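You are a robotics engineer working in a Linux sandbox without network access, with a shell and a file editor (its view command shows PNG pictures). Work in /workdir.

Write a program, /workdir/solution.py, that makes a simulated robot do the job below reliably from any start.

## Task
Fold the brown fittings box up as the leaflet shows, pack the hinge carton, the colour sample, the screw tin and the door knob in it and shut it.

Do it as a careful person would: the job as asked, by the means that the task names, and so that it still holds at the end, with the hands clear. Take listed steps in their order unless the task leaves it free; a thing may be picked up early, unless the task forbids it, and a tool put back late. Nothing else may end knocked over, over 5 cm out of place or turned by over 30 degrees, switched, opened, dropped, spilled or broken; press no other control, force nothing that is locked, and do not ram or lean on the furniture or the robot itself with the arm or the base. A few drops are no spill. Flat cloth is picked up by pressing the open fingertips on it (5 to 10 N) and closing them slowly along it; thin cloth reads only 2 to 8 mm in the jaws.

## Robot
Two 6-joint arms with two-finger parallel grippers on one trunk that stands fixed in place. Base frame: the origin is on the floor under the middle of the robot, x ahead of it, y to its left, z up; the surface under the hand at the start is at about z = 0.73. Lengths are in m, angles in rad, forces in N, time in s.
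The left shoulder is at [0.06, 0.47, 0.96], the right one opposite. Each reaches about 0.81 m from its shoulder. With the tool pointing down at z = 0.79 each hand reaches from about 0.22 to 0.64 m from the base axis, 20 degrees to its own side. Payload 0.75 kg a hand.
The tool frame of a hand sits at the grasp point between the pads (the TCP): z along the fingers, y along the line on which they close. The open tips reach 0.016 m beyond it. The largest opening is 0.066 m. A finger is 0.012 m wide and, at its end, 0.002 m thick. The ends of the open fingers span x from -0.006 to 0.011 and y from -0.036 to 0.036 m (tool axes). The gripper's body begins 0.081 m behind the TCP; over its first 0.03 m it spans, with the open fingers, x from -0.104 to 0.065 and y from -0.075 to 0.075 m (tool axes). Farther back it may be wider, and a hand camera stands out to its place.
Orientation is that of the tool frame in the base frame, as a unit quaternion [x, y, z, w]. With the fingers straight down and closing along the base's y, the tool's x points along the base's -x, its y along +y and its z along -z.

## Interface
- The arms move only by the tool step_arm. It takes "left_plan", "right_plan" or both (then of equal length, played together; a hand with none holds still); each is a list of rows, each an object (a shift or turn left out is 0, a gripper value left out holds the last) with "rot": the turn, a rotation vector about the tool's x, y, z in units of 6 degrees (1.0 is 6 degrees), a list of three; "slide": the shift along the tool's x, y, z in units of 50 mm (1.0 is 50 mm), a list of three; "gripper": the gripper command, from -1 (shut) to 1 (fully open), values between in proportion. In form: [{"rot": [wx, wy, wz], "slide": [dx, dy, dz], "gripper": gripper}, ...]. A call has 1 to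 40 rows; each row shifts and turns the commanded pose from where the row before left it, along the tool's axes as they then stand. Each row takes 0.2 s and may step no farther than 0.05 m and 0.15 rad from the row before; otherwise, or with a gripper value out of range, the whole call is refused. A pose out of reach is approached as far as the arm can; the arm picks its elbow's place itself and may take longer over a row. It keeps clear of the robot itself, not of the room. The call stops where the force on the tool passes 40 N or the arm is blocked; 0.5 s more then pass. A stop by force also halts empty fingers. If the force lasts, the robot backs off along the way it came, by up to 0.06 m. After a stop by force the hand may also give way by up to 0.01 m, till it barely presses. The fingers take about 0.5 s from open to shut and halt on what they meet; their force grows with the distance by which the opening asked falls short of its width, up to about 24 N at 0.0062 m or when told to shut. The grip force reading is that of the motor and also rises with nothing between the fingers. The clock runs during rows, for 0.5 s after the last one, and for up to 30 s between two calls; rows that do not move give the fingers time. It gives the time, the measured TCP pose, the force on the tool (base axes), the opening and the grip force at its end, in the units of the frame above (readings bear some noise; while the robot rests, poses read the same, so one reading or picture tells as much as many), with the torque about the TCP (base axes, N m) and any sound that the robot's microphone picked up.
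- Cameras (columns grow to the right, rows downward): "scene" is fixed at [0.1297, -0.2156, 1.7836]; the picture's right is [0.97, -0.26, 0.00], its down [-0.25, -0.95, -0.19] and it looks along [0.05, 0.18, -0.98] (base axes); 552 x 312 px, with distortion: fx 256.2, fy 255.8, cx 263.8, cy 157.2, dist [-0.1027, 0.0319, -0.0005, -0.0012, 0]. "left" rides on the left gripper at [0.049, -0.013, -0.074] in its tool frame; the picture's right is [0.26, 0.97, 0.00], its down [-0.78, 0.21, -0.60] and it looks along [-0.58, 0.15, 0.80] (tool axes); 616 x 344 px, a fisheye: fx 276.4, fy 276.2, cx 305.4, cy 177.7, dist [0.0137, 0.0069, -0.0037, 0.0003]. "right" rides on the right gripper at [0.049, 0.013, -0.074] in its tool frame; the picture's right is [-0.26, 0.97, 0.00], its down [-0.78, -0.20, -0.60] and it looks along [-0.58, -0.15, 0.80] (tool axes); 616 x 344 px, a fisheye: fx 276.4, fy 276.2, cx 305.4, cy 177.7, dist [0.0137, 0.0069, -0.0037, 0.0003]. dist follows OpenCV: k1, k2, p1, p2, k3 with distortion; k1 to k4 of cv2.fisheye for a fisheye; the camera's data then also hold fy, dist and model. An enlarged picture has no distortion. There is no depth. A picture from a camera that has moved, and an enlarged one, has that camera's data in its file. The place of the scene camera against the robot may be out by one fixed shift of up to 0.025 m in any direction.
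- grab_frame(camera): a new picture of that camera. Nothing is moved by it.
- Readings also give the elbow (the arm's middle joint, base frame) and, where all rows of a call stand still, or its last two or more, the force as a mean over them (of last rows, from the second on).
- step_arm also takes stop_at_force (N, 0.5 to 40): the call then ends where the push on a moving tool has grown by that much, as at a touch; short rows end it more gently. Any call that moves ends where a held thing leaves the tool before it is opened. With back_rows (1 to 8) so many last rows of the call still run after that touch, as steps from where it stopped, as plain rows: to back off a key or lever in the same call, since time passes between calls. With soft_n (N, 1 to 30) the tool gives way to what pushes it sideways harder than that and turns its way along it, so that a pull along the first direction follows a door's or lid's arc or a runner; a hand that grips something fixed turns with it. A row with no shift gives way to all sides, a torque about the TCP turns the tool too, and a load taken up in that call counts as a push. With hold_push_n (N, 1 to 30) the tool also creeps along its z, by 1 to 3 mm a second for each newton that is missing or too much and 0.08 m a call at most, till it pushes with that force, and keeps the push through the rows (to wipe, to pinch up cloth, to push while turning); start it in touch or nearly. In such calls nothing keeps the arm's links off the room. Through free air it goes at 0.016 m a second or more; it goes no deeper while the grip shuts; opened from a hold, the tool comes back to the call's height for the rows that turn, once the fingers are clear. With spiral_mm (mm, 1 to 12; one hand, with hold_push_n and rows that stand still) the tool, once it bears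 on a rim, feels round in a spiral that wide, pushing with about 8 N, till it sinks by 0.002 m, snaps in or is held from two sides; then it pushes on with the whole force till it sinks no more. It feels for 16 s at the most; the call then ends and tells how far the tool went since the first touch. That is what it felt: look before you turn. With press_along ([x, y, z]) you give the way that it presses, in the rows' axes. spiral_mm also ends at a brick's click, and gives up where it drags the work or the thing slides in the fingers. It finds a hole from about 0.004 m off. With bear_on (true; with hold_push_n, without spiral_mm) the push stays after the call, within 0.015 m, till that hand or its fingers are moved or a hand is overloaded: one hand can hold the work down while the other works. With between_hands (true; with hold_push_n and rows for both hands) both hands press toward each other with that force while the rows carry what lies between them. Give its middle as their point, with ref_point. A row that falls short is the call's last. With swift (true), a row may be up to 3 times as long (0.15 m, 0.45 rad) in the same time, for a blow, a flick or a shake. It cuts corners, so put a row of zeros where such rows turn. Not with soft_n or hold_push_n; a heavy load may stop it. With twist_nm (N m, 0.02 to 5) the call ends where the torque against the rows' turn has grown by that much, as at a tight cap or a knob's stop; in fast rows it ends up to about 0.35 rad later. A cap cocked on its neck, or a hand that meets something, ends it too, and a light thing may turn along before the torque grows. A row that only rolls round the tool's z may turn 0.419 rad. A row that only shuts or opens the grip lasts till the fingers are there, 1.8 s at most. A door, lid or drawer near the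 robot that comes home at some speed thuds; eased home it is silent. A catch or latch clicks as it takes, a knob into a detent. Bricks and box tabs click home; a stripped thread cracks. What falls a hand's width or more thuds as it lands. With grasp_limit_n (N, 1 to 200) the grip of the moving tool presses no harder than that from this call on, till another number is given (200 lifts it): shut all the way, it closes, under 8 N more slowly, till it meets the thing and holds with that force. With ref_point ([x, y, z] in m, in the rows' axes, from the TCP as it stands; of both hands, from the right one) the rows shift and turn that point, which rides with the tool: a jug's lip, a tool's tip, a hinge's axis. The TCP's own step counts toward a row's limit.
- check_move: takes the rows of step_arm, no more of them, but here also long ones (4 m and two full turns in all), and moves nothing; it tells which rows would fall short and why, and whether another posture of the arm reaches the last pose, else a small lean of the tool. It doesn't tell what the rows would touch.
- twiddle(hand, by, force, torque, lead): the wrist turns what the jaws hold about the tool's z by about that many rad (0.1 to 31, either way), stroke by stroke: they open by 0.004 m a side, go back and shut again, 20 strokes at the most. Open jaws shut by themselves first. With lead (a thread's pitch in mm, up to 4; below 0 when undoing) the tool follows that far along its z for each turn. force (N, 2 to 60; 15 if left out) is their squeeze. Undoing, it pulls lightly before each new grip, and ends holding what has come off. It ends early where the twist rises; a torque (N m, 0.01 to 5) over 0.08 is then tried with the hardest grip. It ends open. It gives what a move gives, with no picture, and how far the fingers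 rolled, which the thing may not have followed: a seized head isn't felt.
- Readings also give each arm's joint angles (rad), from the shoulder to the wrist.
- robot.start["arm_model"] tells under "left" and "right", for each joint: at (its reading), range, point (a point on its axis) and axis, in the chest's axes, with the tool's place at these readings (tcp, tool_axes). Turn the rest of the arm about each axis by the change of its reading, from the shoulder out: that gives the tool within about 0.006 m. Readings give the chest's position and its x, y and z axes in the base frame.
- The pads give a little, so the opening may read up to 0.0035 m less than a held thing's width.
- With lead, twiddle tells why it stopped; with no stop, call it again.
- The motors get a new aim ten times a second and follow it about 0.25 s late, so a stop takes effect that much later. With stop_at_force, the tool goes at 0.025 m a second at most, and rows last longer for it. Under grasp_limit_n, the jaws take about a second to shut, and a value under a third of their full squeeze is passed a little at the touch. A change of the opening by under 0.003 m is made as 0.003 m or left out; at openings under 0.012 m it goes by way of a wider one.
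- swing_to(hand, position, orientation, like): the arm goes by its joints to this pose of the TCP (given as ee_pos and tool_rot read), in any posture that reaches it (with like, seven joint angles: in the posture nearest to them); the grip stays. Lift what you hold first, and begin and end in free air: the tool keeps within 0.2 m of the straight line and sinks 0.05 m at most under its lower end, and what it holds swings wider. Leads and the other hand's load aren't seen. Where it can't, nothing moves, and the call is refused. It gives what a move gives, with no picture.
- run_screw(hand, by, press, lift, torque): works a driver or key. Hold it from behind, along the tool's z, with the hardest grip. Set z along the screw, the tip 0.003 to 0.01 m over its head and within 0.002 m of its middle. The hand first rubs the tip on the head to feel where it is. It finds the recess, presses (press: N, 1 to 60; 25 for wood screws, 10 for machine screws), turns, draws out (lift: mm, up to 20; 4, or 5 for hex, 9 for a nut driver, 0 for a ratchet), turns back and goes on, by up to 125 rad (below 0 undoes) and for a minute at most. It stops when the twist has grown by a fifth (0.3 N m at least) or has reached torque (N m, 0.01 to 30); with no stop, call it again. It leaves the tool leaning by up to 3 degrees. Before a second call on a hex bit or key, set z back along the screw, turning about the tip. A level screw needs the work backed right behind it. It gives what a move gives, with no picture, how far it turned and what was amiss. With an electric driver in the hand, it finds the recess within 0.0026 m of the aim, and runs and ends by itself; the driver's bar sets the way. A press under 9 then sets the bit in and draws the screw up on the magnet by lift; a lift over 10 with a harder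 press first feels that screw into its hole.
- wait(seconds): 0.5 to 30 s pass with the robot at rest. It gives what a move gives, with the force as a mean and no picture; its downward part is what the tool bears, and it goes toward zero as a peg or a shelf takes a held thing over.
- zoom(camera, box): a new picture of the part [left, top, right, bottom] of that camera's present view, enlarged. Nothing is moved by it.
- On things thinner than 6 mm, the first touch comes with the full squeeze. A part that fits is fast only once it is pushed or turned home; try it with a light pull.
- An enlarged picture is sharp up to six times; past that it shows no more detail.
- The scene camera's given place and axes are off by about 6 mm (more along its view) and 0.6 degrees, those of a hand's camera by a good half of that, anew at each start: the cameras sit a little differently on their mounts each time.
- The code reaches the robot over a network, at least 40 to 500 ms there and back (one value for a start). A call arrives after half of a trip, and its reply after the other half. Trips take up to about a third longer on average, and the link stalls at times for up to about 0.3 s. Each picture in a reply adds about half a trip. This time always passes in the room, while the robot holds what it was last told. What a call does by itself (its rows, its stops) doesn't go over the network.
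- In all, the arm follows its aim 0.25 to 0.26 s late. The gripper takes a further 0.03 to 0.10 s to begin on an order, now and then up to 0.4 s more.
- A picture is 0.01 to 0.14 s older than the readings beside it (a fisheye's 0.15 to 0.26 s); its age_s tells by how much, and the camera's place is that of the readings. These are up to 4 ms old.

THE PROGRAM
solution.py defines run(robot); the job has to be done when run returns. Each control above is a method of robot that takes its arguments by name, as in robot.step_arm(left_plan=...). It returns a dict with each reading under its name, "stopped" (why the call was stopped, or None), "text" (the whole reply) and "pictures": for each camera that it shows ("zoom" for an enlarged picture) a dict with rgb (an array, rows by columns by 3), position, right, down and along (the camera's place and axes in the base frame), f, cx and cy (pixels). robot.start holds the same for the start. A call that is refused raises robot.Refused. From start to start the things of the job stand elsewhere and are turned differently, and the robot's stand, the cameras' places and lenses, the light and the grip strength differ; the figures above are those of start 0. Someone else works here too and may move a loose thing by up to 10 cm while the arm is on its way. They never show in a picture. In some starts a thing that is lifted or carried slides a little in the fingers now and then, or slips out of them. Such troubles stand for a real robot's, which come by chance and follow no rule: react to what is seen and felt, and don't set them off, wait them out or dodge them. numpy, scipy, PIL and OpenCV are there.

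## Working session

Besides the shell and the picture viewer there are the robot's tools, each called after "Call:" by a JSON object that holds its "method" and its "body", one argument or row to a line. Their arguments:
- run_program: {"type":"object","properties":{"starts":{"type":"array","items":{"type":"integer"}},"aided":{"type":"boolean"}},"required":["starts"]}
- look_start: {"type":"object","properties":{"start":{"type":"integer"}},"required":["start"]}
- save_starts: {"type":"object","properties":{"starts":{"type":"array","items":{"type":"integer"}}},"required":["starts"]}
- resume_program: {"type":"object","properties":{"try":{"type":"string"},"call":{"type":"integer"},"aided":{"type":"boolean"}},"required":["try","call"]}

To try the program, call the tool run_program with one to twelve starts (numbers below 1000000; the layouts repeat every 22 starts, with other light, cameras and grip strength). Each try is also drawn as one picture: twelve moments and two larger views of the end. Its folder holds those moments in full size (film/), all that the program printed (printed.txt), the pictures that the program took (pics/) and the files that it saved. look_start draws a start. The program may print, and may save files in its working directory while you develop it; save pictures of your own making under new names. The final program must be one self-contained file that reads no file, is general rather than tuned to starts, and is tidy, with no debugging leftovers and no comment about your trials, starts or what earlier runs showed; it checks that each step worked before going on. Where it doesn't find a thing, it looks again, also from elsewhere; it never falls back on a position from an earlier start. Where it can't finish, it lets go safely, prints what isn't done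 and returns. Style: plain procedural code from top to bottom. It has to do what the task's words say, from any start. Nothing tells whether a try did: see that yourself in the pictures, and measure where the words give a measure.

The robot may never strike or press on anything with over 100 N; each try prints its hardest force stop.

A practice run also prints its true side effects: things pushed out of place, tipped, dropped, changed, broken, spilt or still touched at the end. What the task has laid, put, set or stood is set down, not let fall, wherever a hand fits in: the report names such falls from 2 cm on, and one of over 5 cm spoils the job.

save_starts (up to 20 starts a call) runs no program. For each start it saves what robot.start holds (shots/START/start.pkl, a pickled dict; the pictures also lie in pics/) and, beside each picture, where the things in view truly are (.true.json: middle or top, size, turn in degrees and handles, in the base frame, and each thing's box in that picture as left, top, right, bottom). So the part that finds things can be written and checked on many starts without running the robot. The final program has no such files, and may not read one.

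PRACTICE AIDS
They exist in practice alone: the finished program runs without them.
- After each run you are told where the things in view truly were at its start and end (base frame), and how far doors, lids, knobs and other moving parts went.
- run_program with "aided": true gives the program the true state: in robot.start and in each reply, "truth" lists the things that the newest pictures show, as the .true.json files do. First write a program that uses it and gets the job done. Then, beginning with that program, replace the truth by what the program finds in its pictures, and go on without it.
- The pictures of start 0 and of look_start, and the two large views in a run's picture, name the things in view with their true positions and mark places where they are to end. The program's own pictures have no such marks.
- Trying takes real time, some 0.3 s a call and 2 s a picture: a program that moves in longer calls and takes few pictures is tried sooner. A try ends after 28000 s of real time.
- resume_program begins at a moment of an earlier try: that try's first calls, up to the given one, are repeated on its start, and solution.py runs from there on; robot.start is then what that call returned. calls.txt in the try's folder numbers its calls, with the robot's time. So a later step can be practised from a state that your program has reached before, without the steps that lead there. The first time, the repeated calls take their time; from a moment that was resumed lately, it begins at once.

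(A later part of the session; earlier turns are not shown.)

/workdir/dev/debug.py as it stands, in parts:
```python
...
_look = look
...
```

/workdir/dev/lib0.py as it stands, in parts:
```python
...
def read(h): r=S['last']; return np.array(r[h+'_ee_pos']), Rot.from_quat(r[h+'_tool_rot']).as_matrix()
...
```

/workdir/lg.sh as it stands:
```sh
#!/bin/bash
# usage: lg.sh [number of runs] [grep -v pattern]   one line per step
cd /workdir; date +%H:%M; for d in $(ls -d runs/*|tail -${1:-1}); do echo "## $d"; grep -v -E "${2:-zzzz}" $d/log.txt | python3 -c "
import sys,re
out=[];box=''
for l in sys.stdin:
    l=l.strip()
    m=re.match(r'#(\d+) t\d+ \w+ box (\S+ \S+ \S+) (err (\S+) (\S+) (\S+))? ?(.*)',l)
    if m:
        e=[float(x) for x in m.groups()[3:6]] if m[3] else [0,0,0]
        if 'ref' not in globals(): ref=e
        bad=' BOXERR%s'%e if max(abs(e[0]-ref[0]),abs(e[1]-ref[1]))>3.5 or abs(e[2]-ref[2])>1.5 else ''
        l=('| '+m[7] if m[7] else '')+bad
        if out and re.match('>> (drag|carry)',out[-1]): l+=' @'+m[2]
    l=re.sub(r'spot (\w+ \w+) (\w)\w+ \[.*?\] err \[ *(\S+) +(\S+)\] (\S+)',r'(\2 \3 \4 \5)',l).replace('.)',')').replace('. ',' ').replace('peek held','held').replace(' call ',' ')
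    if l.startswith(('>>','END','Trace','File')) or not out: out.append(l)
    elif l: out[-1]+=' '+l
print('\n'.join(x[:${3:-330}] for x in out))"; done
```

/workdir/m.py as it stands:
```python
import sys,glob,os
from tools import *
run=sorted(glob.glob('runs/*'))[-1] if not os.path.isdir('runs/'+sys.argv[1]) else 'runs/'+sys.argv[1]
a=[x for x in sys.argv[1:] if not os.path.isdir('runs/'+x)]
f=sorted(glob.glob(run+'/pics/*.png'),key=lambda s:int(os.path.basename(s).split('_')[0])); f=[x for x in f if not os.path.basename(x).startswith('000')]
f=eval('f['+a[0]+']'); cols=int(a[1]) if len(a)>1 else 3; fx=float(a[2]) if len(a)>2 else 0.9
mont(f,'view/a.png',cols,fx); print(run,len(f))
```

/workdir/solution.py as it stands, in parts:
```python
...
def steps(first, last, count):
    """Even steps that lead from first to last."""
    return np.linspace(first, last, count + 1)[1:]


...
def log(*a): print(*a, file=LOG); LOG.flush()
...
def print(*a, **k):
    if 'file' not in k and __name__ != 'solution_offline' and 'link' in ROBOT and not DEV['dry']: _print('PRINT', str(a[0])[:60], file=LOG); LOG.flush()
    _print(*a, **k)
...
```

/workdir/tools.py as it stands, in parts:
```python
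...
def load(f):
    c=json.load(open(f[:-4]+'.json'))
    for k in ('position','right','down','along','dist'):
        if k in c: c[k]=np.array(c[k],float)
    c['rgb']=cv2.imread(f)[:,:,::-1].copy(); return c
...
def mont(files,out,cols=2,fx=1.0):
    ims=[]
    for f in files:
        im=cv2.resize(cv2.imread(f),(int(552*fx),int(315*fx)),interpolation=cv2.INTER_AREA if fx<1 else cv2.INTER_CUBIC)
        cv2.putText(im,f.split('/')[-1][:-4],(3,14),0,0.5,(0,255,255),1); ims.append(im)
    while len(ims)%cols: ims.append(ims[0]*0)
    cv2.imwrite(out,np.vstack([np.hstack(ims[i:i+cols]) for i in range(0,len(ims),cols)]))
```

```bash
cd /workdir; cp /tmp/clean_090.py solution.py; cat > /tmp/brief.py <<'P'
import re,glob,sys,collections
for d in sorted(glob.glob('/workdir/runs/'+sys.argv[1]+'*')):
    L=open(d+'/log.txt').read().split('\n'); steps=collections.Counter(l.split()[1] for l in L if l.startswith('>>'))
    bad=[]; step=''
    for l in L:
        if l.startswith('>>'): step=l.split()[1]
        if l.startswith(('PRINT','Traceback')) or ('!!' in l and 'click' not in l) or 'failed' in l: bad.append(step+': '+l.strip()[:110])
        if l.startswith('#'):
            for n,a,t in re.findall(r'(\w+)=(-?\d+)\((-?[\d.]+)\)',l):
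                if abs(int(a)-float(t))>13 and not(n[-1]=='e' and a=='0') and n!='flap': bad.append('%s:%s=%s(%s)'%(step,n,a,t))
    print(d[14:],L[-2],{k:v for k,v in steps.items() if v>1}); 
    for b in list(dict.fromkeys(bad))[:8]: print('     ',b)
P
python3 /tmp/brief.py 094
```

```text
094_start164 END t1178 calls 546 cpu 34 {'drag_blank': 2, 'pack_hingecarton': 2}
094_start165 END t1195 calls 581 cpu 44 {'carry_box': 2, 'pack_coloursample': 2, 'pack_screwtin': 2, 'shut_lid': 2}
      pack_coloursample: PRINT a move was stopped: stopped in row 5 (right hand): the held
      shut_lid: PRINT the lid does not come over; looking again
094_start166 END t1048 calls 541 cpu 38 {'drag_blank': 2, 'carry_box': 2}
094_start167 END t1188 calls 555 cpu 37 {'carry_box': 2, 'fold_wing_1': 2, 'pack_coloursample': 2}
094_start168 END t1027 calls 515 cpu 36 {}
      fold_wing_-1:nw=104(85.5)
094_start169 END t682 calls 340 cpu 28 {'drag_blank': 2}
      press_tabs_home: look failed the box is not to be seen
      press_tabs_home: PRINT the box is not to be seen; looking again
      press_tabs_home: PRINT Not done: folding the box, packing it, shutting it; the box
094_start170 END t1425 calls 648 cpu 38 {'park_hingecarton': 2, 'drag_blank': 2, 'fold_side_-1': 2}
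      park_hingecarton: PRINT a move was stopped: stopped in row 6 (right hand): the held
      fold_side_-1: !! 165 ['stopped in row 8 (right hand):  at 40 N  ['raise_side:1516', 'take_up:1481'] [-1. -1.  1.] [-3. -3.  
      fold_side_-1: PRINT a move was stopped: stopped in row 8 (right hand): the force
      fold_side_-1:ns=20(1.2)
      fold_side_-1:nbe=-4(-29.8)
      fold_side_-1:nfe=-7(-29.8)
      fold_side_1:fs=14(31.3)
094_start171 END t1086 calls 523 cpu 35 {}
094_start172 END t824 calls 447 cpu 55 {'drag_blank': 6, 'roll_front_over': 6}
      raise_front:fw=59(43.8)
      bend_wall_top:fw=59(43.8)
      bend_wall_top:fw=8(33.4)
      bend_wall_top:wt=72(-0.1)
      roll_front_over:fw=7(33.4)
      roll_front_over:wt=71(-0.1)
      roll_front_over: !! 263 ['stopped in row 5 (left hand):  at 40 N  ['lock_front:1948', 'roll_front_over:1640'] [ 4. -1. -1.] [-1
      roll_front_over: PRINT a move was stopped: stopped in row 5 (left hand): the force
094_start173 END t1080 calls 561 cpu 34 {'drag_blank': 2, 'fold_side_-1': 2}
      fold_side_-1:nfe=-2(-23.7)
      fold_side_-1:nbe=-3(-23.7)
094_start174 END t1117 calls 567 cpu 35 {'drag_blank': 2}
094_start175 END t1178 calls 575 cpu 36 {'drag_blank': 2}
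      fold_side_1:fs=2(33.6)
```

```bash
cd /workdir; ./lg.sh 12 zzz 400 > /tmp/l.txt; awk '/start169/,/start170/' /tmp/l.txt | tail -16; awk '/start172/,/start173/' /tmp/l.txt | head -22; python3 m.py 094_start169 -24: 6 0.42
```

```text
>> park_hingecarton 36 t68 (r 8 6 0) (r 7 6 0) (r 9 7 0)
>> park_coloursample 60 t113 (r 9 4 -1) (r 8 5 2) (r 9 7 1)
>> drag_blank 79 t146  @402 75 253.4  @393 -24 -96.0
>> fold_side_-1 92 t169 | ns=19(19.7) | nbe=0(-24.3) nfe=0(-24.3) ns=90(89.8) | nbe=-24(-24.3) nfe=-24(-24.3)
>> fold_side_1 132 t242 | fs=15(16.1) | ffe=0(-19.1) fs=90(88.4) fbe=0(-19.1)
>> drag_blank 169 t311  @392 -26 -97.0  @391 -38 -92.0
>> fold_ear_1_1 182 t332 | ffe=91(88.9)
>> fold_ear_-1_1 199 t372 | nfe=90(89.8)
>> fold_ear_1_-1 215 t416 | fbe=90(90.0)
>> fold_ear_-1_-1 231 t455 | nbe=90(89.5)
>> raise_front 248 t500 | fw=46(43.6)
>> bend_wall_top 267 t540 | wt=33(31.9) fw=40(39.1)
>> roll_front_over 285 t580 | fw=90(89.8)
>> press_tabs_home 304 t622 look failed the box is not to be seen PRINT the box is not to be seen; looking again look failed the box is not to be seen look failed the box is not to be seen PRINT Not done: folding the box, packing it, shutting it; the box
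END t682 calls 340 cpu 28
## runs/094_start170
## runs/094_start172
(s 11 -17 0) (s 2 -2 0) (s -3 0 -4) (s -2 2 -2)
>> park_doorknob 36 t61 (l 5 -3 0) (l 5 -3 0) (l 6 -7 0)
>> drag_blank 53 t90  @390 -16 91.3  @395 35 92.0
>> fold_side_-1 66 t109 | ns=9(10.1) | ns=32(31.4) | nfe=0(-21.4) nbe=0(-21.4) ns=90(88.8) | nfe=-21(-21.4) nbe=-21(-21.4)
>> fold_side_1 109 t186 | fs=19(20.1) | fbe=0(-38.0) ffe=0(-38.1) fs=95(93.7)
>> fold_ear_1_1 146 t250 | ffe=88(89.1)
>> fold_ear_-1_1 165 t289 | nfe=92(90.1)
>> fold_ear_1_-1 181 t331 | fbe=92(90.4)
>> fold_ear_-1_-1 199 t370 | nbe=92(88.8)
>> raise_front 217 t412 | fw=59(43.8)
>> bend_wall_top 235 t448 | fw=59(43.8) | fw=8(33.4) wt=72(-0.1)
>> roll_front_over 254 t484 | fw=7(33.4) wt=71(-0.1) !! 263 ['stopped in row 5 (left hand):  at 40 N  ['lock_front:1948', 'roll_front_over:1640'] [ 4 -1 -1.] [-1 -2  5.] PRINT a move was stopped: stopped in row 5 (left hand): the force | fw=23(49.2) wt=72(1.4)
>> drag_blank 271 t513 | fw=22(49.2) wt=71(1.4) @404 -23 85.0 | fw=23(47.8) wt=72(1.3) @399 34 90.4
>> roll_front_over 285 t537 | fw=23(47.8) wt=72(1.3) !! 294 ['stopped in row 6 (left hand):  at 40 N  ['lock_front:1948', 'roll_front_over:1640'] [ 5 -1 -1.] [-1 -2  5.] PRINT a move was stopped: stopped in row 6 (left hand): the force look failed the box is not to be seen | fw=93(50.9) wt=72(1.4)
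>> drag_blank 306 t579 | fw=93(50.9) wt=71(1.4) @403 -20 83.9 | fw=95(49.5) wt=71(1.3) @400 35 90.2
>> roll_front_over 319 t598 | fw=93(49.5) wt=70(1.3) !! 328 ['stopped in row 6 (left hand):  at 40 N  ['lock_front:1948', 'roll_front_over:1640'] [ 4 -0 -0.] [-2 -3  4.] PRINT a move was stopped: stopped in row 6 (left hand): the force look failed the box is not to be seen | fw=93(51.5) wt=70(1.4)
>> drag_blank 340 t639 | fw=93(51.5) wt=70(1.4) @404 -20 83.8 | fw=95(50.1) wt=70(1.3) @399 36 90.3
>> roll_front_over 353 t658 | fw=94(50.1) wt=69(1.3) !! 362 ['stopped in row 6 (left hand):  at 40 N  ['lock_front:1948', 'roll_front_over:1640'] [ 5 -2 -1.] [-2 -2  5.] PRINT a move was stopped: stopped in row 6 (left hand): the force look failed the box is not to be seen | fw=91(51.7) wt=70(1.4)
>> drag_blank 374 t699 | fw=91(51.7) wt=70(1.4) @403 -18 83.7 | fw=91(50.3) wt=70(1.3) @399 37 90.4
>> roll_front_over 388 t718 | fw=90(50.3) wt=69(1.3) !! 397 ['stopped in row 5 (left hand):  at 40 N  ['lock_front:1948', 'roll_front_over:1640'] [4 0 1.] [-3 -2  5.] PRINT a move was stopped: stopped in row 5 (left hand): the force look failed the box is not to be seen | fw=89(51.9) wt=69(1.4)
>> drag_blank 409 t760 | fw=89(51.9) wt=69(1.4) @405 -19 83.7 | fw=90(50.4) wt=70(1.3) @399 35 90.9
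runs/094_start169 24
```

View /workdir/view/a.png

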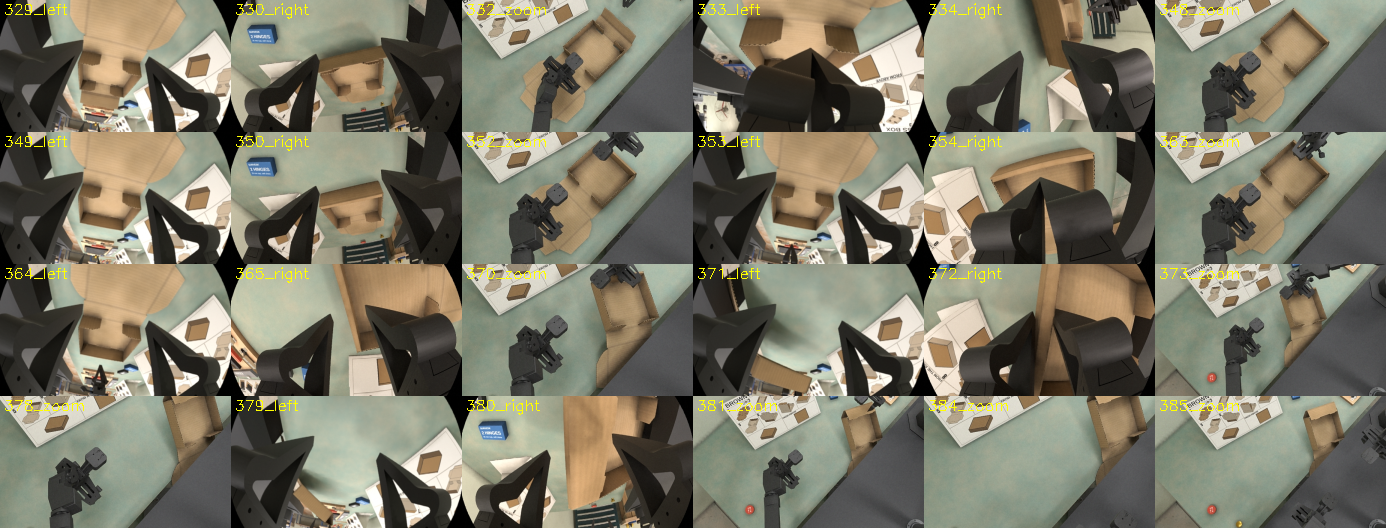

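```bash
cd /workdir; tail -14 runs/094_start169/log.txt | cut -c1-200; python3 - <<'P'
import glob,sys,pickle
sys.path.insert(0,'/workdir')
from tools import *
d='/workdir/runs/094_start169'
z=sorted(glob.glob(d+'/pics/*.png'),key=lambda s:int(s.split('/')[-1].split('_')[0]))
n=lambda x:int(x.split('/')[-1].split('_')[0])
mont([x for x in z if n(x) in (352,353,354,363,364,365,370,371,372)],'/workdir/view/a.png',3,0.8)
for f in sorted(glob.glob(d+'/rec_*_look.pkl'))[-7:]:
    r=pickle.load(open(f,'rb')); t=r['truth']; print(r['state']['n'],t['centre'],{k:v for k,v in t['angles'].items() if k in('front wall','wall top','inner wall')}, {k[:5]:v for k,v in r['pics'][-1][2].items() if 'width' in k})
P
sed -n 300,322p runs/094_start169/calls.txt | tr '\n' ';'
```

```text
#271 t548 look box 392 -36 -92.2 err 5.1 4.1 0.8 
#285 t580 look box 391 -34 -92.2 err 4.8 4.7 0.8 wt=33(31.9) fw=40(39.1)
>> roll_front_over call 285 t580
#289 t589 look box 391 -35 -92.2 err 4.5 4.2 0.8 
#304 t622 look box 390 -34 -92.3 err 4.2 4.6 0.7 fw=90(89.8)
>> press_tabs_home call 304 t622
#308 t626 look box 390 -35 -92.3 err 4.0 4.5 0.7 
#318 t643 look box 390 -35 -92.4 err 3.7 4.3 0.6 
   look failed the box is not to be seen
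PRINT the box is not to be seen; looking again
   look failed the box is not to be seen
   look failed the box is not to be seen
PRINT Not done: folding the box, packing it, shutting it; the box 
END t682 calls 340 cpu 28
286 [386. -39. 730.] {'inner wall': 1.4, 'wall top': 31.9, 'front wall': 39.1} {'left_': 0.0, 'right': 0.0406}
301 [386. -39. 730.] {'inner wall': 108.3, 'wall top': 69.7, 'front wall': 89.8} {'left_': 0.066, 'right': 0.066}
305 [386. -39. 730.] {'inner wall': 108.3, 'wall top': 69.7, 'front wall': 89.8} {'left_': 0.066, 'right': 0.0}
315 [386. -39. 730.] {'inner wall': 107.7, 'wall top': 70.1, 'front wall': 89.7} {'left_': 0.066, 'right': 0.0341}
322 [322. -74. 730.] {'inner wall': 117.1, 'wall top': 62.6, 'front wall': 90.3} {'left_': 0.066, 'right': 0.0149}
330 [ 295. -211.  730.] {'inner wall': 67.7, 'wall top': 51.4, 'front wall': 52.8} {'left_': 0.066, 'right': 0.066}
335 [ 295. -211.  730.] {'inner wall': 67.7, 'wall top': 51.4, 'front wall': 52.7} {'left_': 0.066, 'right': 0.066}
300 617.1 s step_arm;301 621.9 s step_arm;302 622.1 s zoom;303 622.5 s grab_frame;304 622.9 s grab_frame;305 626.4 s step_arm;306 626.7 s zoom;307 627.1 s grab_frame;308 627.4 s grab_frame;309 629.2 s step_arm;310 630.2 s step_arm;311 631.1 s step_arm;312 632.1 s step_arm;313 636.8 s step_arm;314 639.0 s step_arm;315 643.3 s step_arm;316 643.5 s zoom;317 643.9 s grab_frame;318 644.3 s grab_frame;319 646.3 s step_arm;320 649.0 s step_arm;321 651.8 s step_arm;322 655.9 s step_arm;
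```

View /workdir/view/a.png

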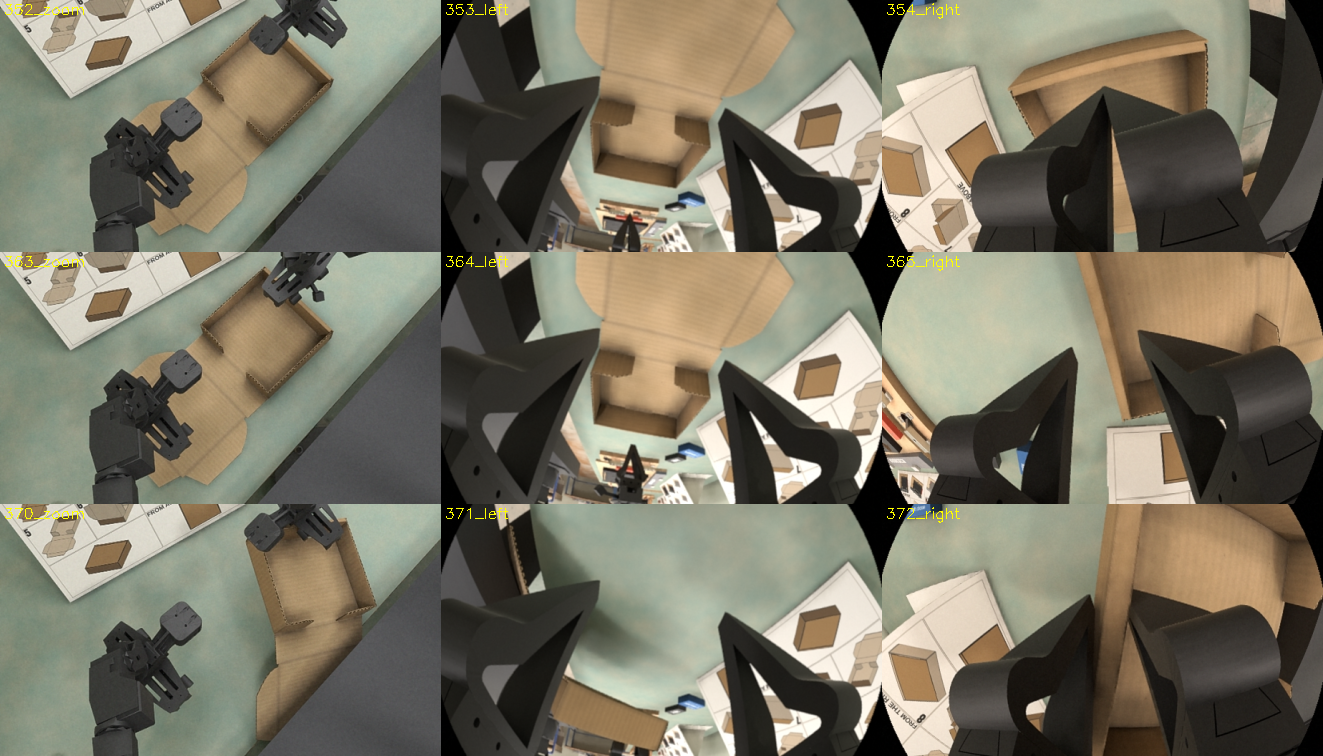

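```bash
cd /workdir && wc -l src/*.py && cmp solution.py /tmp/clean_090.py; ls dev; cat mk.sh; cat lg.sh
```

```text
  180 src/1_base.py
  341 src/2_arm.py
  379 src/3_sight.py
  242 src/4_survey.py
  292 src/5_handle.py
  376 src/6_fold.py
  194 src/7_job.py
 2004 total
005_start17.pkl
005_start9.pkl
an1.py
an2.py
an3.py
an4.py
an5.py
an6.py
an7.py
d3.py
debug.py
dry.py
e1.py
e10.py
e11.py
e12.py
e13.py
e14.py
e15.py
e2.py
e3.py
e4.py
e5.py
e6.py
e6b.py
e6c.py
e7.py
e8.py
e9.py
kin.py
lib0.py
lib1.py
lib2.py
off.py
ops.py
reg.py
reg2.py
seq.py
t1.py
t10.py
t2.py
t3.py
t4.py
t5.py
t6.py
t7.py
t8.py
t9.py
tr.py
tr0.py
vis0.py
#!/bin/bash
# usage: mk.sh trial.py [state.pkl]   builds a development solution.py
cd /workdir; python3 - "$@" <<'P'
import sys,base64,glob
s=''.join(open(f).read() for f in sorted(glob.glob('src/[0-9]*.py')))
if 'def run(robot)' in s: s+='\nfinal_run=run\n'
s+=open('dev/debug.py').read()
s+='STATES=%r\n'%[base64.b64encode(open(f,'rb').read()) for f in sys.argv[2:]]
open('solution.py','w').write(s+open(sys.argv[1]).read())
P
#!/bin/bash
# usage: lg.sh [number of runs] [grep -v pattern]   one line per step
cd /workdir; date +%H:%M; for d in $(ls -d runs/*|tail -${1:-1}); do echo "## $d"; grep -v -E "${2:-zzzz}" $d/log.txt | python3 -c "
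import sys,re
out=[];box=''
for l in sys.stdin:
    l=l.strip()
    m=re.match(r'#(\d+) t\d+ \w+ box (\S+ \S+ \S+) (err (\S+) (\S+) (\S+))? ?(.*)',l)
    if m:
        e=[float(x) for x in m.groups()[3:6]] if m[3] else [0,0,0]
        if 'ref' not in globals(): ref=e
        bad=' BOXERR%s'%e if max(abs(e[0]-ref[0]),abs(e[1]-ref[1]))>3.5 or abs(e[2]-ref[2])>1.5 else ''
        l=('| '+m[7] if m[7] else '')+bad
        if out and re.match('>> (drag|carry)',out[-1]): l+=' @'+m[2]
    l=re.sub(r'spot (\w+ \w+) (\w)\w+ \[.*?\] err \[ *(\S+) +(\S+)\] (\S+)',r'(\2 \3 \4 \5)',l).replace('.)',')').replace('. ',' ').replace('peek held','held').replace(' call ',' ')
    if l.startswith(('>>','END','Trace','File')) or not out: out.append(l)
    elif l: out[-1]+=' '+l
print('\n'.join(x[:${3:-330}] for x in out))"; done
```

```bash
cd /workdir && cat src/1_*.py src/2_*.py
```

```text
"""Folds the fittings box, packs the four things into it and shuts it.

Lengths are in millimetres, angles in degrees and forces in newtons; joint angles alone are in radians.
The box's own frame has its origin under the middle of the base panel, u pointing away from the robot,
v toward the front wall and z up. A step that cannot be finished raises RuntimeError.
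"""
import contextlib
import itertools
import re
from collections import namedtuple

import cv2
import numpy as np
from scipy.optimize import least_squares
from scipy.spatial.transform import Rotation

HANDS = ("left", "right")
TABLE = 730.0
U, V, UP = np.eye(3)

ROBOT = {}   # the link to the robot and its latest reading
ARM = {}     # for each hand: its calibration and what it was last told
CAMERA = {}  # for each camera: its calibration and how card and table look to it
BOX = {}     # where the box lies, and the angle of each crease
PLACES = {}  # where each of the things to pack was last seen


# ---------------------------------------------------------------- geometry

def sin(angle):
    return np.sin(np.radians(angle))


def cos(angle):
    return np.cos(np.radians(angle))


def length(vector):
    return np.linalg.norm(vector, axis=-1)


def unit(vector):
    vector = np.asarray(vector, float)
    return vector / (length(vector)[..., None] + 1e-12)


def dot(a, b):
    return (a * b).sum(-1)


def wrapped(angle, period=360):
    return (angle + period / 2) % period - period / 2


def steps(first, last, count):
    """Even steps that lead from first to last."""
    return np.linspace(first, last, count + 1)[1:]


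def rotation(vector):
    return cv2.Rodrigues(np.radians(np.asarray(vector, float)))[0]


def rotation_vector(matrix):
    return np.degrees(Rotation.from_matrix(matrix).as_rotvec())


def turn(axis, angle):
    return rotation(unit(axis) * angle)


def frame(z, x):
    """Axes with the given z, and with x as near to the given one as that allows."""
    z = unit(z)
    x = unit(x - dot(x, z) * z)
    return np.column_stack([x, np.cross(z, x), z])


def level(heading):
    return np.array([cos(heading), sin(heading), 0.0])


def heading_of(vector):
    return np.degrees(np.arctan2(vector[1], vector[0]))


# ---------------------------------------------------------------- the box

CARD = 2.6
SIDES = {1: "far", -1: "near"}
ENDS = {1: "front", -1: "back"}
Panel = namedtuple("Panel", "parent crease outward outline")


def blank_panels():
    """The panels of the flat blank, each after the one that it hangs on."""
    def mirrored(half):
        return np.array(half + [(-u, v) for u, v in half[::-1]])

    panels = {
        "base": Panel(None, None, None, mirrored([(91.5, -86.6), (91.5, 86.6)])),
        "front wall": Panel("base", 86.6 * V, V, mirrored([(92.7, 86.6), (92.7, 137.6)])),
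        "wall top": Panel("front wall", 137.6 * V, V, mirrored([(89, 137.6), (89, 144.4)])),
        "inner wall": Panel("wall top", 144.4 * V, V, mirrored(
            [(89, 144.4), (86, 193.5), (66, 193.5), (65, 196.5), (35, 196.5), (34, 193.5)])),
        "back wall": Panel("base", -86.6 * V, -V, mirrored([(91.5, -137.6), (91.5, -86.6)])),
        "lid": Panel("back wall", -137.6 * V, -V, mirrored([(87, -300.6), (87, -137.6)])),
        "flap": Panel("lid", -300.6 * V, -V, mirrored([(70.5, -342), (82, -300.6)])),
    }
    side = np.array([(91.5, -83.3), (142.5, -83.3), (142.5, 83.3), (91.5, 83.3)])
    ears = {1: np.array([(94.5, 83.3), (140.5, 83.3), (140.5, 125), (130.5, 143.5), (94.5, 143.5)]),
            -1: np.array([(94.5, 83.3), (140.5, 83.3), (140.5, 122), (130.5, 140.5), (94.5, 140.5)])}
    wing = np.array([(87, -143.5), (100, -148), (112, -161), (122, -176), (129.5, -190), (129.5, -276), (87, -293)])
    for s, where in SIDES.items():
        panels[f"{where} side"] = Panel("base", 91.5 * s * U, s * U, side * (s, 1))
        panels[f"{where} wing"] = Panel("lid", 87 * s * U, s * U, wing * (s, 1))
        for e, end in ENDS.items():
            panels[f"{where} {end} ear"] = Panel(f"{where} side", 83.3 * e * V, e * V, ears[e] * (s, e))
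    return panels


PANELS = blank_panels()
NAMES = list(PANELS)


def carried_by(name):
    """The panel and all that hang on it."""
    return [name] + [n for child in NAMES if PANELS[child].parent == name for n in carried_by(child)]


def panel_frames(angles):
    """For each panel, the rotation and shift that take it from the flat blank to its folded place."""
    frames = {"base": (np.eye(3), np.zeros(3))}
    for name in NAMES[1:]:
        panel = PANELS[name]
        R, shift = frames[panel.parent]
        fold, pivot = turn(np.cross(panel.outward, UP), angles[name]), panel.crease + UP * CARD / 2
        frames[name] = R @ fold, shift + R @ (pivot - fold @ pivot)
    return frames


def spot(name, u, v, angles=None, depth=CARD / 2):
    """Where a point of the flat blank has got to, in the box's frame. Depth 0 is the card's outer face."""
    R, shift = panel_frames({**BOX["angles"], **(angles or {})})[name]
    return R @ (u, v, depth) + shift


def angle_of(*creases):
    return sum(BOX["angles"][crease] for crease in creases)


def assume(angles):
    BOX["angles"] = {**BOX["angles"], **angles}


def is_tray():
    """Whether the front wall has been rolled over and stands, which holds the sides and ears square."""
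    return angle_of("front wall") > 72 and angle_of("inner wall") > 80


def box_axes(box=BOX):
    v = level(box["heading"])
    return np.column_stack([np.cross(v, UP) * np.sign(v[1]), v, UP])


def from_box(points, box=BOX):
    return box["centre"] + np.asarray(points, float) @ box_axes(box).T


def to_box(points, box=BOX):
    return (points - box["centre"]) @ box_axes(box)


def outlines(box):
    """The outline of each panel in the base frame."""
    frames = panel_frames(box["angles"])
    return [from_box(np.insert(PANELS[name].outline, 2, CARD / 2, axis=1) @ R.T + shift, box)
            for name, (R, shift) in frames.items()]


# ---------------------------------------------------------------- the arms

UPPER_ARM, FOREARM, WRIST_TO_TCP = 305.94, 300.0, 200.0
ELBOW_BEND = 0.19611
REACH = 580.0
JOINT_RANGE = np.array([[-3.05, 3.05], [-1.815, 1.22], [0.25, 3.1], [-3.05, 3.05], [-1.83, 2.19], [-3.05, 3.05]])
JOINT_STIFFNESS = np.array([85, 230, 220, 40, 120, 20]) * 1000.0
TIP = np.array([0.0, 0.0, 16.0])
HAND_CORNERS = np.array([(x, y * sign, z) for sign in (1, -1) for x, y, z in (
    (-30, 75, -81), (30, 75, -81), (68, 33, -70), (-120, 24, -85), (-120, 24, -145))])
STAND = np.array([185.0, 0.0, 830.0])  # the upper front edge of the robot's stand
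OPEN = 66.0
FULL_GRIP = 200
NO_FORCE = np.zeros(3)

# A pose of the TCP in the base frame, the opening (None keeps it) and the force with which the fingertips press.
Pose = namedtuple("Pose", "p R width force", defaults=(None, NO_FORCE))


def side_of(hand):
    return 1 if hand == "left" else -1


def shoulder(hand):
    return np.array([60.0, 470.0 * side_of(hand), 960.0])


def about_y(angle):
    c, s = np.cos(angle), np.sin(angle)
    return np.array([[c, 0, s], [0, 1, 0], [-s, 0, c]])


def about_z(angle):
    c, s = np.cos(angle), np.sin(angle)
    return np.array([[c, -s, 0], [s, c, 0], [0, 0, 1]])


def links(hand, q):
    """The axes of the six joints, a point on each, and the pose of the TCP."""
    sign, start = -side_of(hand), shoulder(hand)
    waist = about_z(sign * q[0])
    elbow = start + waist @ about_y(q[1] + ELBOW_BEND)[:, 2] * UPPER_ARM
    forearm = waist @ about_y(q[1] + q[2])
    wrist = elbow + forearm[:, 2] * FOREARM
    rolled = forearm @ about_z(sign * q[3])
    R = rolled @ about_y(q[4]) @ about_z(sign * q[5])
    axes = np.array([sign * UP, waist[:, 1], waist[:, 1], sign * forearm[:, 2], rolled[:, 1], sign * R[:, 2]])
    return axes, np.array([start, start, elbow, wrist, wrist, wrist]), Pose(wrist + R[:, 2] * WRIST_TO_TCP, R)


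def forward(hand, q):
    return links(hand, q)[2]


def to_wrist(hand, pose):
    return pose.p - pose.R[:, 2] * WRIST_TO_TCP - shoulder(hand)


def inverse(hand, pose, near=None):
    """Joint angles for a pose: those nearest to the given ones, or else those with the wrist bent downward."""
    sign, wrist = -side_of(hand), to_wrist(hand, pose)
    bend = np.arccos(np.clip((wrist @ wrist - UPPER_ARM ** 2 - FOREARM ** 2) / (2 * UPPER_ARM * FOREARM), -1, 1))
    lift = np.arctan2(length(wrist[:2]), wrist[2]) - ELBOW_BEND
    lift -= np.arctan2(FOREARM * np.sin(bend), UPPER_ARM + FOREARM * np.cos(bend))
    arm = [sign * np.arctan2(wrist[1], wrist[0]), lift, bend + ELBOW_BEND]
    M = (about_z(sign * arm[0]) @ about_y(arm[1] + arm[2])).T @ pose.R
    both = [np.array(arm + [sign * np.arctan2(f * M[1, 2], f * M[0, 2]), f * np.arccos(np.clip(M[2, 2], -1, 1)),
                            sign * np.arctan2(f * M[2, 1], -f * M[2, 0])]) for f in (1, -1)]
    if near is None:
        return both[0]
    return min((near + wrapped(q - near, 2 * np.pi) for q in both), key=lambda q: np.abs(q - near).sum())


def call(control, **arguments):
    """Works a control of the robot, and notes its readings and the clicks that it heard."""
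    reply = getattr(ROBOT["link"], control)(**arguments)
    ROBOT["clicks"] += reply["text"].count("click")
    if "left_ee_pos" in reply:
        ROBOT["reading"] = reply
    return reply


def reading(hand, what):
    return ROBOT["reading"][f"{hand}_{what}"]


def joints(hand):
    return np.array(reading(hand, "joint angles"))[[0, 1, 3, 4, 5, 6]]


def opening(hand):
    return reading(hand, "grip_width") * 1000


def actual(hand):
    """Where the hand truly is."""
    return forward(hand, joints(hand) + ARM[hand]["offsets"])


def aim(hand):
    """Where the hand was last sent."""
    return ARM[hand]["aim"]


def restart_from_here(hand, width):
    """Takes the hand's present place as its command, as the robot does after a stop."""
    arm = ARM[hand]
    arm.update(command=forward(hand, joints(hand)), aim=actual(hand)._replace(width=width),
               q=joints(hand) + arm["offsets"], trim=np.zeros(6), trend=np.zeros(6))


def motor_command(hand, pose):
    """The pose to ask for so that the soft joints, with their offsets, sag and friction, give the wanted one."""
    arm = ARM[hand]
    q = inverse(hand, pose, arm["q"])
    if np.any(q < JOINT_RANGE[:, 0]) or np.any(q > JOINT_RANGE[:, 1]):
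        raise RuntimeError(f"the {hand} arm cannot reach where it has to go")
    change = q - arm["q"]
    arm["trim"] = arm["trim"] * np.exp(-np.abs(change) / 0.1)
    arm["trend"] = np.clip(arm["trend"] + change / 0.002, -1, 1)
    if length(pose.force) > 11 and np.abs(change).max() < 1e-4:
        arm["trend"] = np.zeros(6)
    arm.update(q=q, aim=pose)
    axes, points, _ = links(hand, q)
    elbow, wrist, palm = length((np.array([points[2], points[3], pose.p - 95 * pose.R[:, 2]]) - points[0])[:, :2])
    load = (0.7 * elbow + 0.6 * wrist + 0.45 * palm) * 0.0098
    friction = np.array([2.5, 3 + 1.75 * load, 6.5, 3.0, 3.3, 2.8]) / 1000
    sag = max(0, load - 4.5) * np.array([0, -3.9, 1.8, 0, -1.7, 0]) / 1000
    strain = np.cross(axes, pose.p + pose.R @ TIP - points) @ pose.force / JOINT_STIFFNESS
    return forward(hand, q - arm["offsets"] + arm["trend"] * friction + sag + strain + arm["trim"])


def row_to(hand, pose):
    """The row of step_arm that brings the hand to the pose."""
    last, wanted = ARM[hand]["command"], motor_command(hand, pose)
    slide, spin = last.R.T @ (wanted.p - last.p), rotation_vector(last.R.T @ wanted.R)
    share = 1 / max(1, length(slide) / 49, length(spin) / 8.5)
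    ARM[hand]["command"] = Pose(last.p + last.R @ slide * share, last.R @ rotation(spin * share))
    return {"slide": (slide * share / 50).tolist(), "rot": (spin * share / 6).tolist(),
            "gripper": float(np.clip(2 * pose.width / OPEN - 1, -1, 1))}


def in_rows(first, way, pace, turning, closing):
    """Cuts a way into poses a row apart."""
    poses = []
    for goal in way:
        goal = goal if goal.width is not None else goal._replace(width=first.width)
        spin = rotation_vector(first.R.T @ goal.R)
        count = max(1, length(goal.p - first.p) / pace, length(spin) / turning,
                    abs(goal.width - first.width) / closing, length(goal.force - first.force) / 6)
        for t in steps(0, 1, int(np.ceil(count - 1e-6))):
            poses.append(Pose(first.p + t * (goal.p - first.p), first.R @ rotation(t * spin),
                              first.width + t * (goal.width - first.width),
                              first.force + t * (goal.force - first.force)))
        first = goal
    for i in range(len(poses) - 2, -1, -1):
        if abs(poses[i].width - poses[i + 1].width) < 3.2:  # the gripper ignores smaller changes
            poses[i] = poses[i]._replace(width=poses[i + 1].width)
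    return poses


def plans_for(rows, first, last):
    return {f"{hand}_plan": [row_to(hand, poses[min(i, len(poses) - 1)]) for i in range(first, last)]
            for hand, poses in rows.items()}


def move(ways, pace=35, turning=8, closing=30, still=0, carrying=False, **options):
    """Takes each hand through its poses, by at most so many millimetres and degrees a row.

    It goes on when card that is being folded leaves the fingers, but not when a carried thing does.
    """
    rows = {hand: in_rows(aim(hand), way, pace, turning, closing) for hand, way in ways.items()}
    count, done = max(map(len, rows.values())) + still, 0
    while done < count:
        before = {hand: dict(ARM[hand]) for hand in HANDS}
        try:
            reply = call("step_arm", **plans_for(rows, done, min(count, done + 40)), **options)
        except (RuntimeError, ROBOT["link"].Refused) as refusal:
            ARM.update(before)
            raise RuntimeError(refusal) from None
        if reply["stopped"]:
            for hand in HANDS:
                rows.setdefault(hand, [aim(hand)])
                restart_from_here(hand, aim(hand).width)
            row = re.search(r"row (\d+)", reply["stopped"])
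            if carrying or "left the tool" not in reply["stopped"] or not row:
                raise RuntimeError(f"a move was stopped: {reply['stopped']}")
            done += int(row.group(1)) - 1
        elif short := re.findall(r"(left|right) hand out of reach.*?row (\d+)", reply["text"]):
            ARM.update(before)
            plans_for(rows, done, done + int(short[0][1]))  # a row that falls short is the last to be played
            for hand, _ in short:
                restart_from_here(hand, aim(hand).width)
            raise RuntimeError("an arm fell short of where it had to go")
        else:
            done += 40


def settle(hand):
    """Works off the error with which a free hand has come to rest."""
    arm = ARM[hand]
    for _ in range(3):
        error = actual(hand).p - aim(hand).p
        if length(error[:2]) < 1.3 and abs(error[2]) < 2.6:
            return
        lag = arm["q"] - arm["offsets"] - joints(hand)
        behind = lag * arm["trend"] >= 0
        arm["trim"] = arm["trim"] + lag * behind
        arm["trend"] = np.where(~behind & (np.abs(lag) > 0.002), np.sign(lag), arm["trend"])
        move({hand: [aim(hand)]})


def wait(seconds):
    call("wait", seconds=seconds)


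def grip(hand, width, closing=10, still=2, **options):
    """Opens or shuts the jaws where they are and tells how wide they stand."""
    move({hand: [aim(hand)._replace(width=width)]}, closing=closing, still=still, **options)
    return opening(hand)


# ---------------------------------------------------------------- poses and ways

def end_of(hand):
    """1 for the hand at the front of the box, -1 for the hand at its lid."""
    return side_of(hand) * int(np.sign(sin(BOX["heading"])))


def hand_at(end):
    return next(hand for hand in HANDS if end_of(hand) == end)


def other(hand):
    return HANDS[hand == "left"]


def pointing(z, x):
    """The orientation with these tool axes, given in the box's frame."""
    return frame(box_axes() @ z, box_axes() @ x)


def spun(R, axis, angle):
    """The orientation turned about an axis of the box's frame."""
    return turn(box_axes() @ axis, angle * np.linalg.det(box_axes())) @ R


def upright(hand, pitch, roll=0):
    """Jaws that close along u. The wrist leans to the hand's own end by pitch and away from the robot by roll."""
    end = end_of(hand)
    return spun(pointing(-UP * cos(pitch) - end * V * sin(pitch), end * V), V, roll)


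def across(tilt, pitch=0):
    """Jaws that close along v. The wrist leans to the front by tilt and toward the robot by pitch."""
    return spun(pointing(U * sin(pitch) - UP * cos(pitch), -U), U, -tilt)


def natural(hand, point):
    """Straight down over a point, with the wrist untwisted."""
    return frame(-UP, shoulder(hand) - point)


def at(point, R, part=TIP, width=None, force=NO_FORCE):
    """The pose that has a part of the tool at a point. Point and force are in the box's frame."""
    return Pose(from_box(point) - R @ part, R, width, box_axes() @ force)


def fingertip(R, toward, width):
    """The tip of the finger that lies in the given direction of the box's frame."""
    return TIP + (0, np.sign(R[:, 1] @ box_axes() @ toward) * width / 2, 0)


def lowest_corner(R):
    """From the middle of a fingertip to the corner that touches a level surface first."""
    return np.array([-6 * np.sign(R[2, 0]), 0, 0])


def whereabouts(hand, part=TIP):
    """Where a part of the tool truly is, in the box's frame."""
    return to_box(actual(hand).p + actual(hand).R @ part)


def above(pose, rise):
    return Pose(pose.p + rise * UP, pose.R, pose.width)


def backed(pose, distance):
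    return Pose(pose.p - distance * pose.R[:, 2], pose.R, pose.width)


def pressing(pose, force):
    return pose._replace(force=box_axes() @ force)


def within_reach(hand, pose):
    """The pose, leaned about the fingertips as far as the arm needs to reach it."""
    tip, R = pose.p + pose.R @ TIP, pose.R
    for _ in range(3):
        wrist = to_wrist(hand, Pose(tip - R @ TIP, R))
        R = turn(np.cross(wrist, UP), np.degrees(max(0, length(wrist) - REACH) / 216)) @ R
    return pose._replace(p=tip - R @ TIP, R=R)


def clearance(pose):
    """The height of the hand's lowest part above the table."""
    return (np.vstack([HAND_CORNERS, TIP]) @ pose.R[2]).min() + pose.p[2] - TABLE


def raised(hand, pose, height):
    """The pose with all of the hand at least so high above the table."""
    return within_reach(hand, above(pose, max(0, height - clearance(pose))))


def route(hand, goal, height=110):
    """The way up to a free height, across with the wrist going straight and turning evenly, and on to the goal."""
    first, last = raised(hand, aim(hand), height), raised(hand, goal, height)
    q0, q1 = inverse(hand, first, ARM[hand]["q"]), inverse(hand, last)
    count = int(max(length((q1 - q0)[3:]) / 0.13, length(last.p - first.p) / 30)) + 1
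    way = [first]
    for t in steps(0, 1, count):
        q = q0 + t * (q1 - q0)
        wrist = (1 - t) * to_wrist(hand, first) + t * to_wrist(hand, last)
        for _ in range(3):
            wrist = wrist * min(1, REACH / length(wrist))
            q[:3] = inverse(hand, Pose(shoulder(hand) + wrist + WRIST_TO_TCP * UP, np.eye(3)))[:3]
            pose = forward(hand, q)
            wrist = wrist + UP * 0.8 * ((1 - t) * clearance(first) + t * clearance(last) - clearance(pose))
        way.append(pose._replace(width=goal.width))
    return way[:-1] + [last, goal]


def awkwardness(hand, pose):
    """Grows from 0 as a pose nears the end of the arm's reach, a joint's stop or the robot's own stand."""
    q = inverse(hand, pose)
    body = HAND_CORNERS @ pose.R.T + pose.p
    stand = np.maximum(body[:, 0] - STAND[0], body[:, 2] - STAND[2] - 25).min()
    return (max(0, length(to_wrist(hand, pose)) - REACH) / 5 + max(0, -stand) / 10
            + 10 * (max(0, abs(q[5]) - 2.7) + max(0, q[1] - 1.1) + max(0, 0.45 - q[4]) + max(0, q[4] - 2.0)))
```

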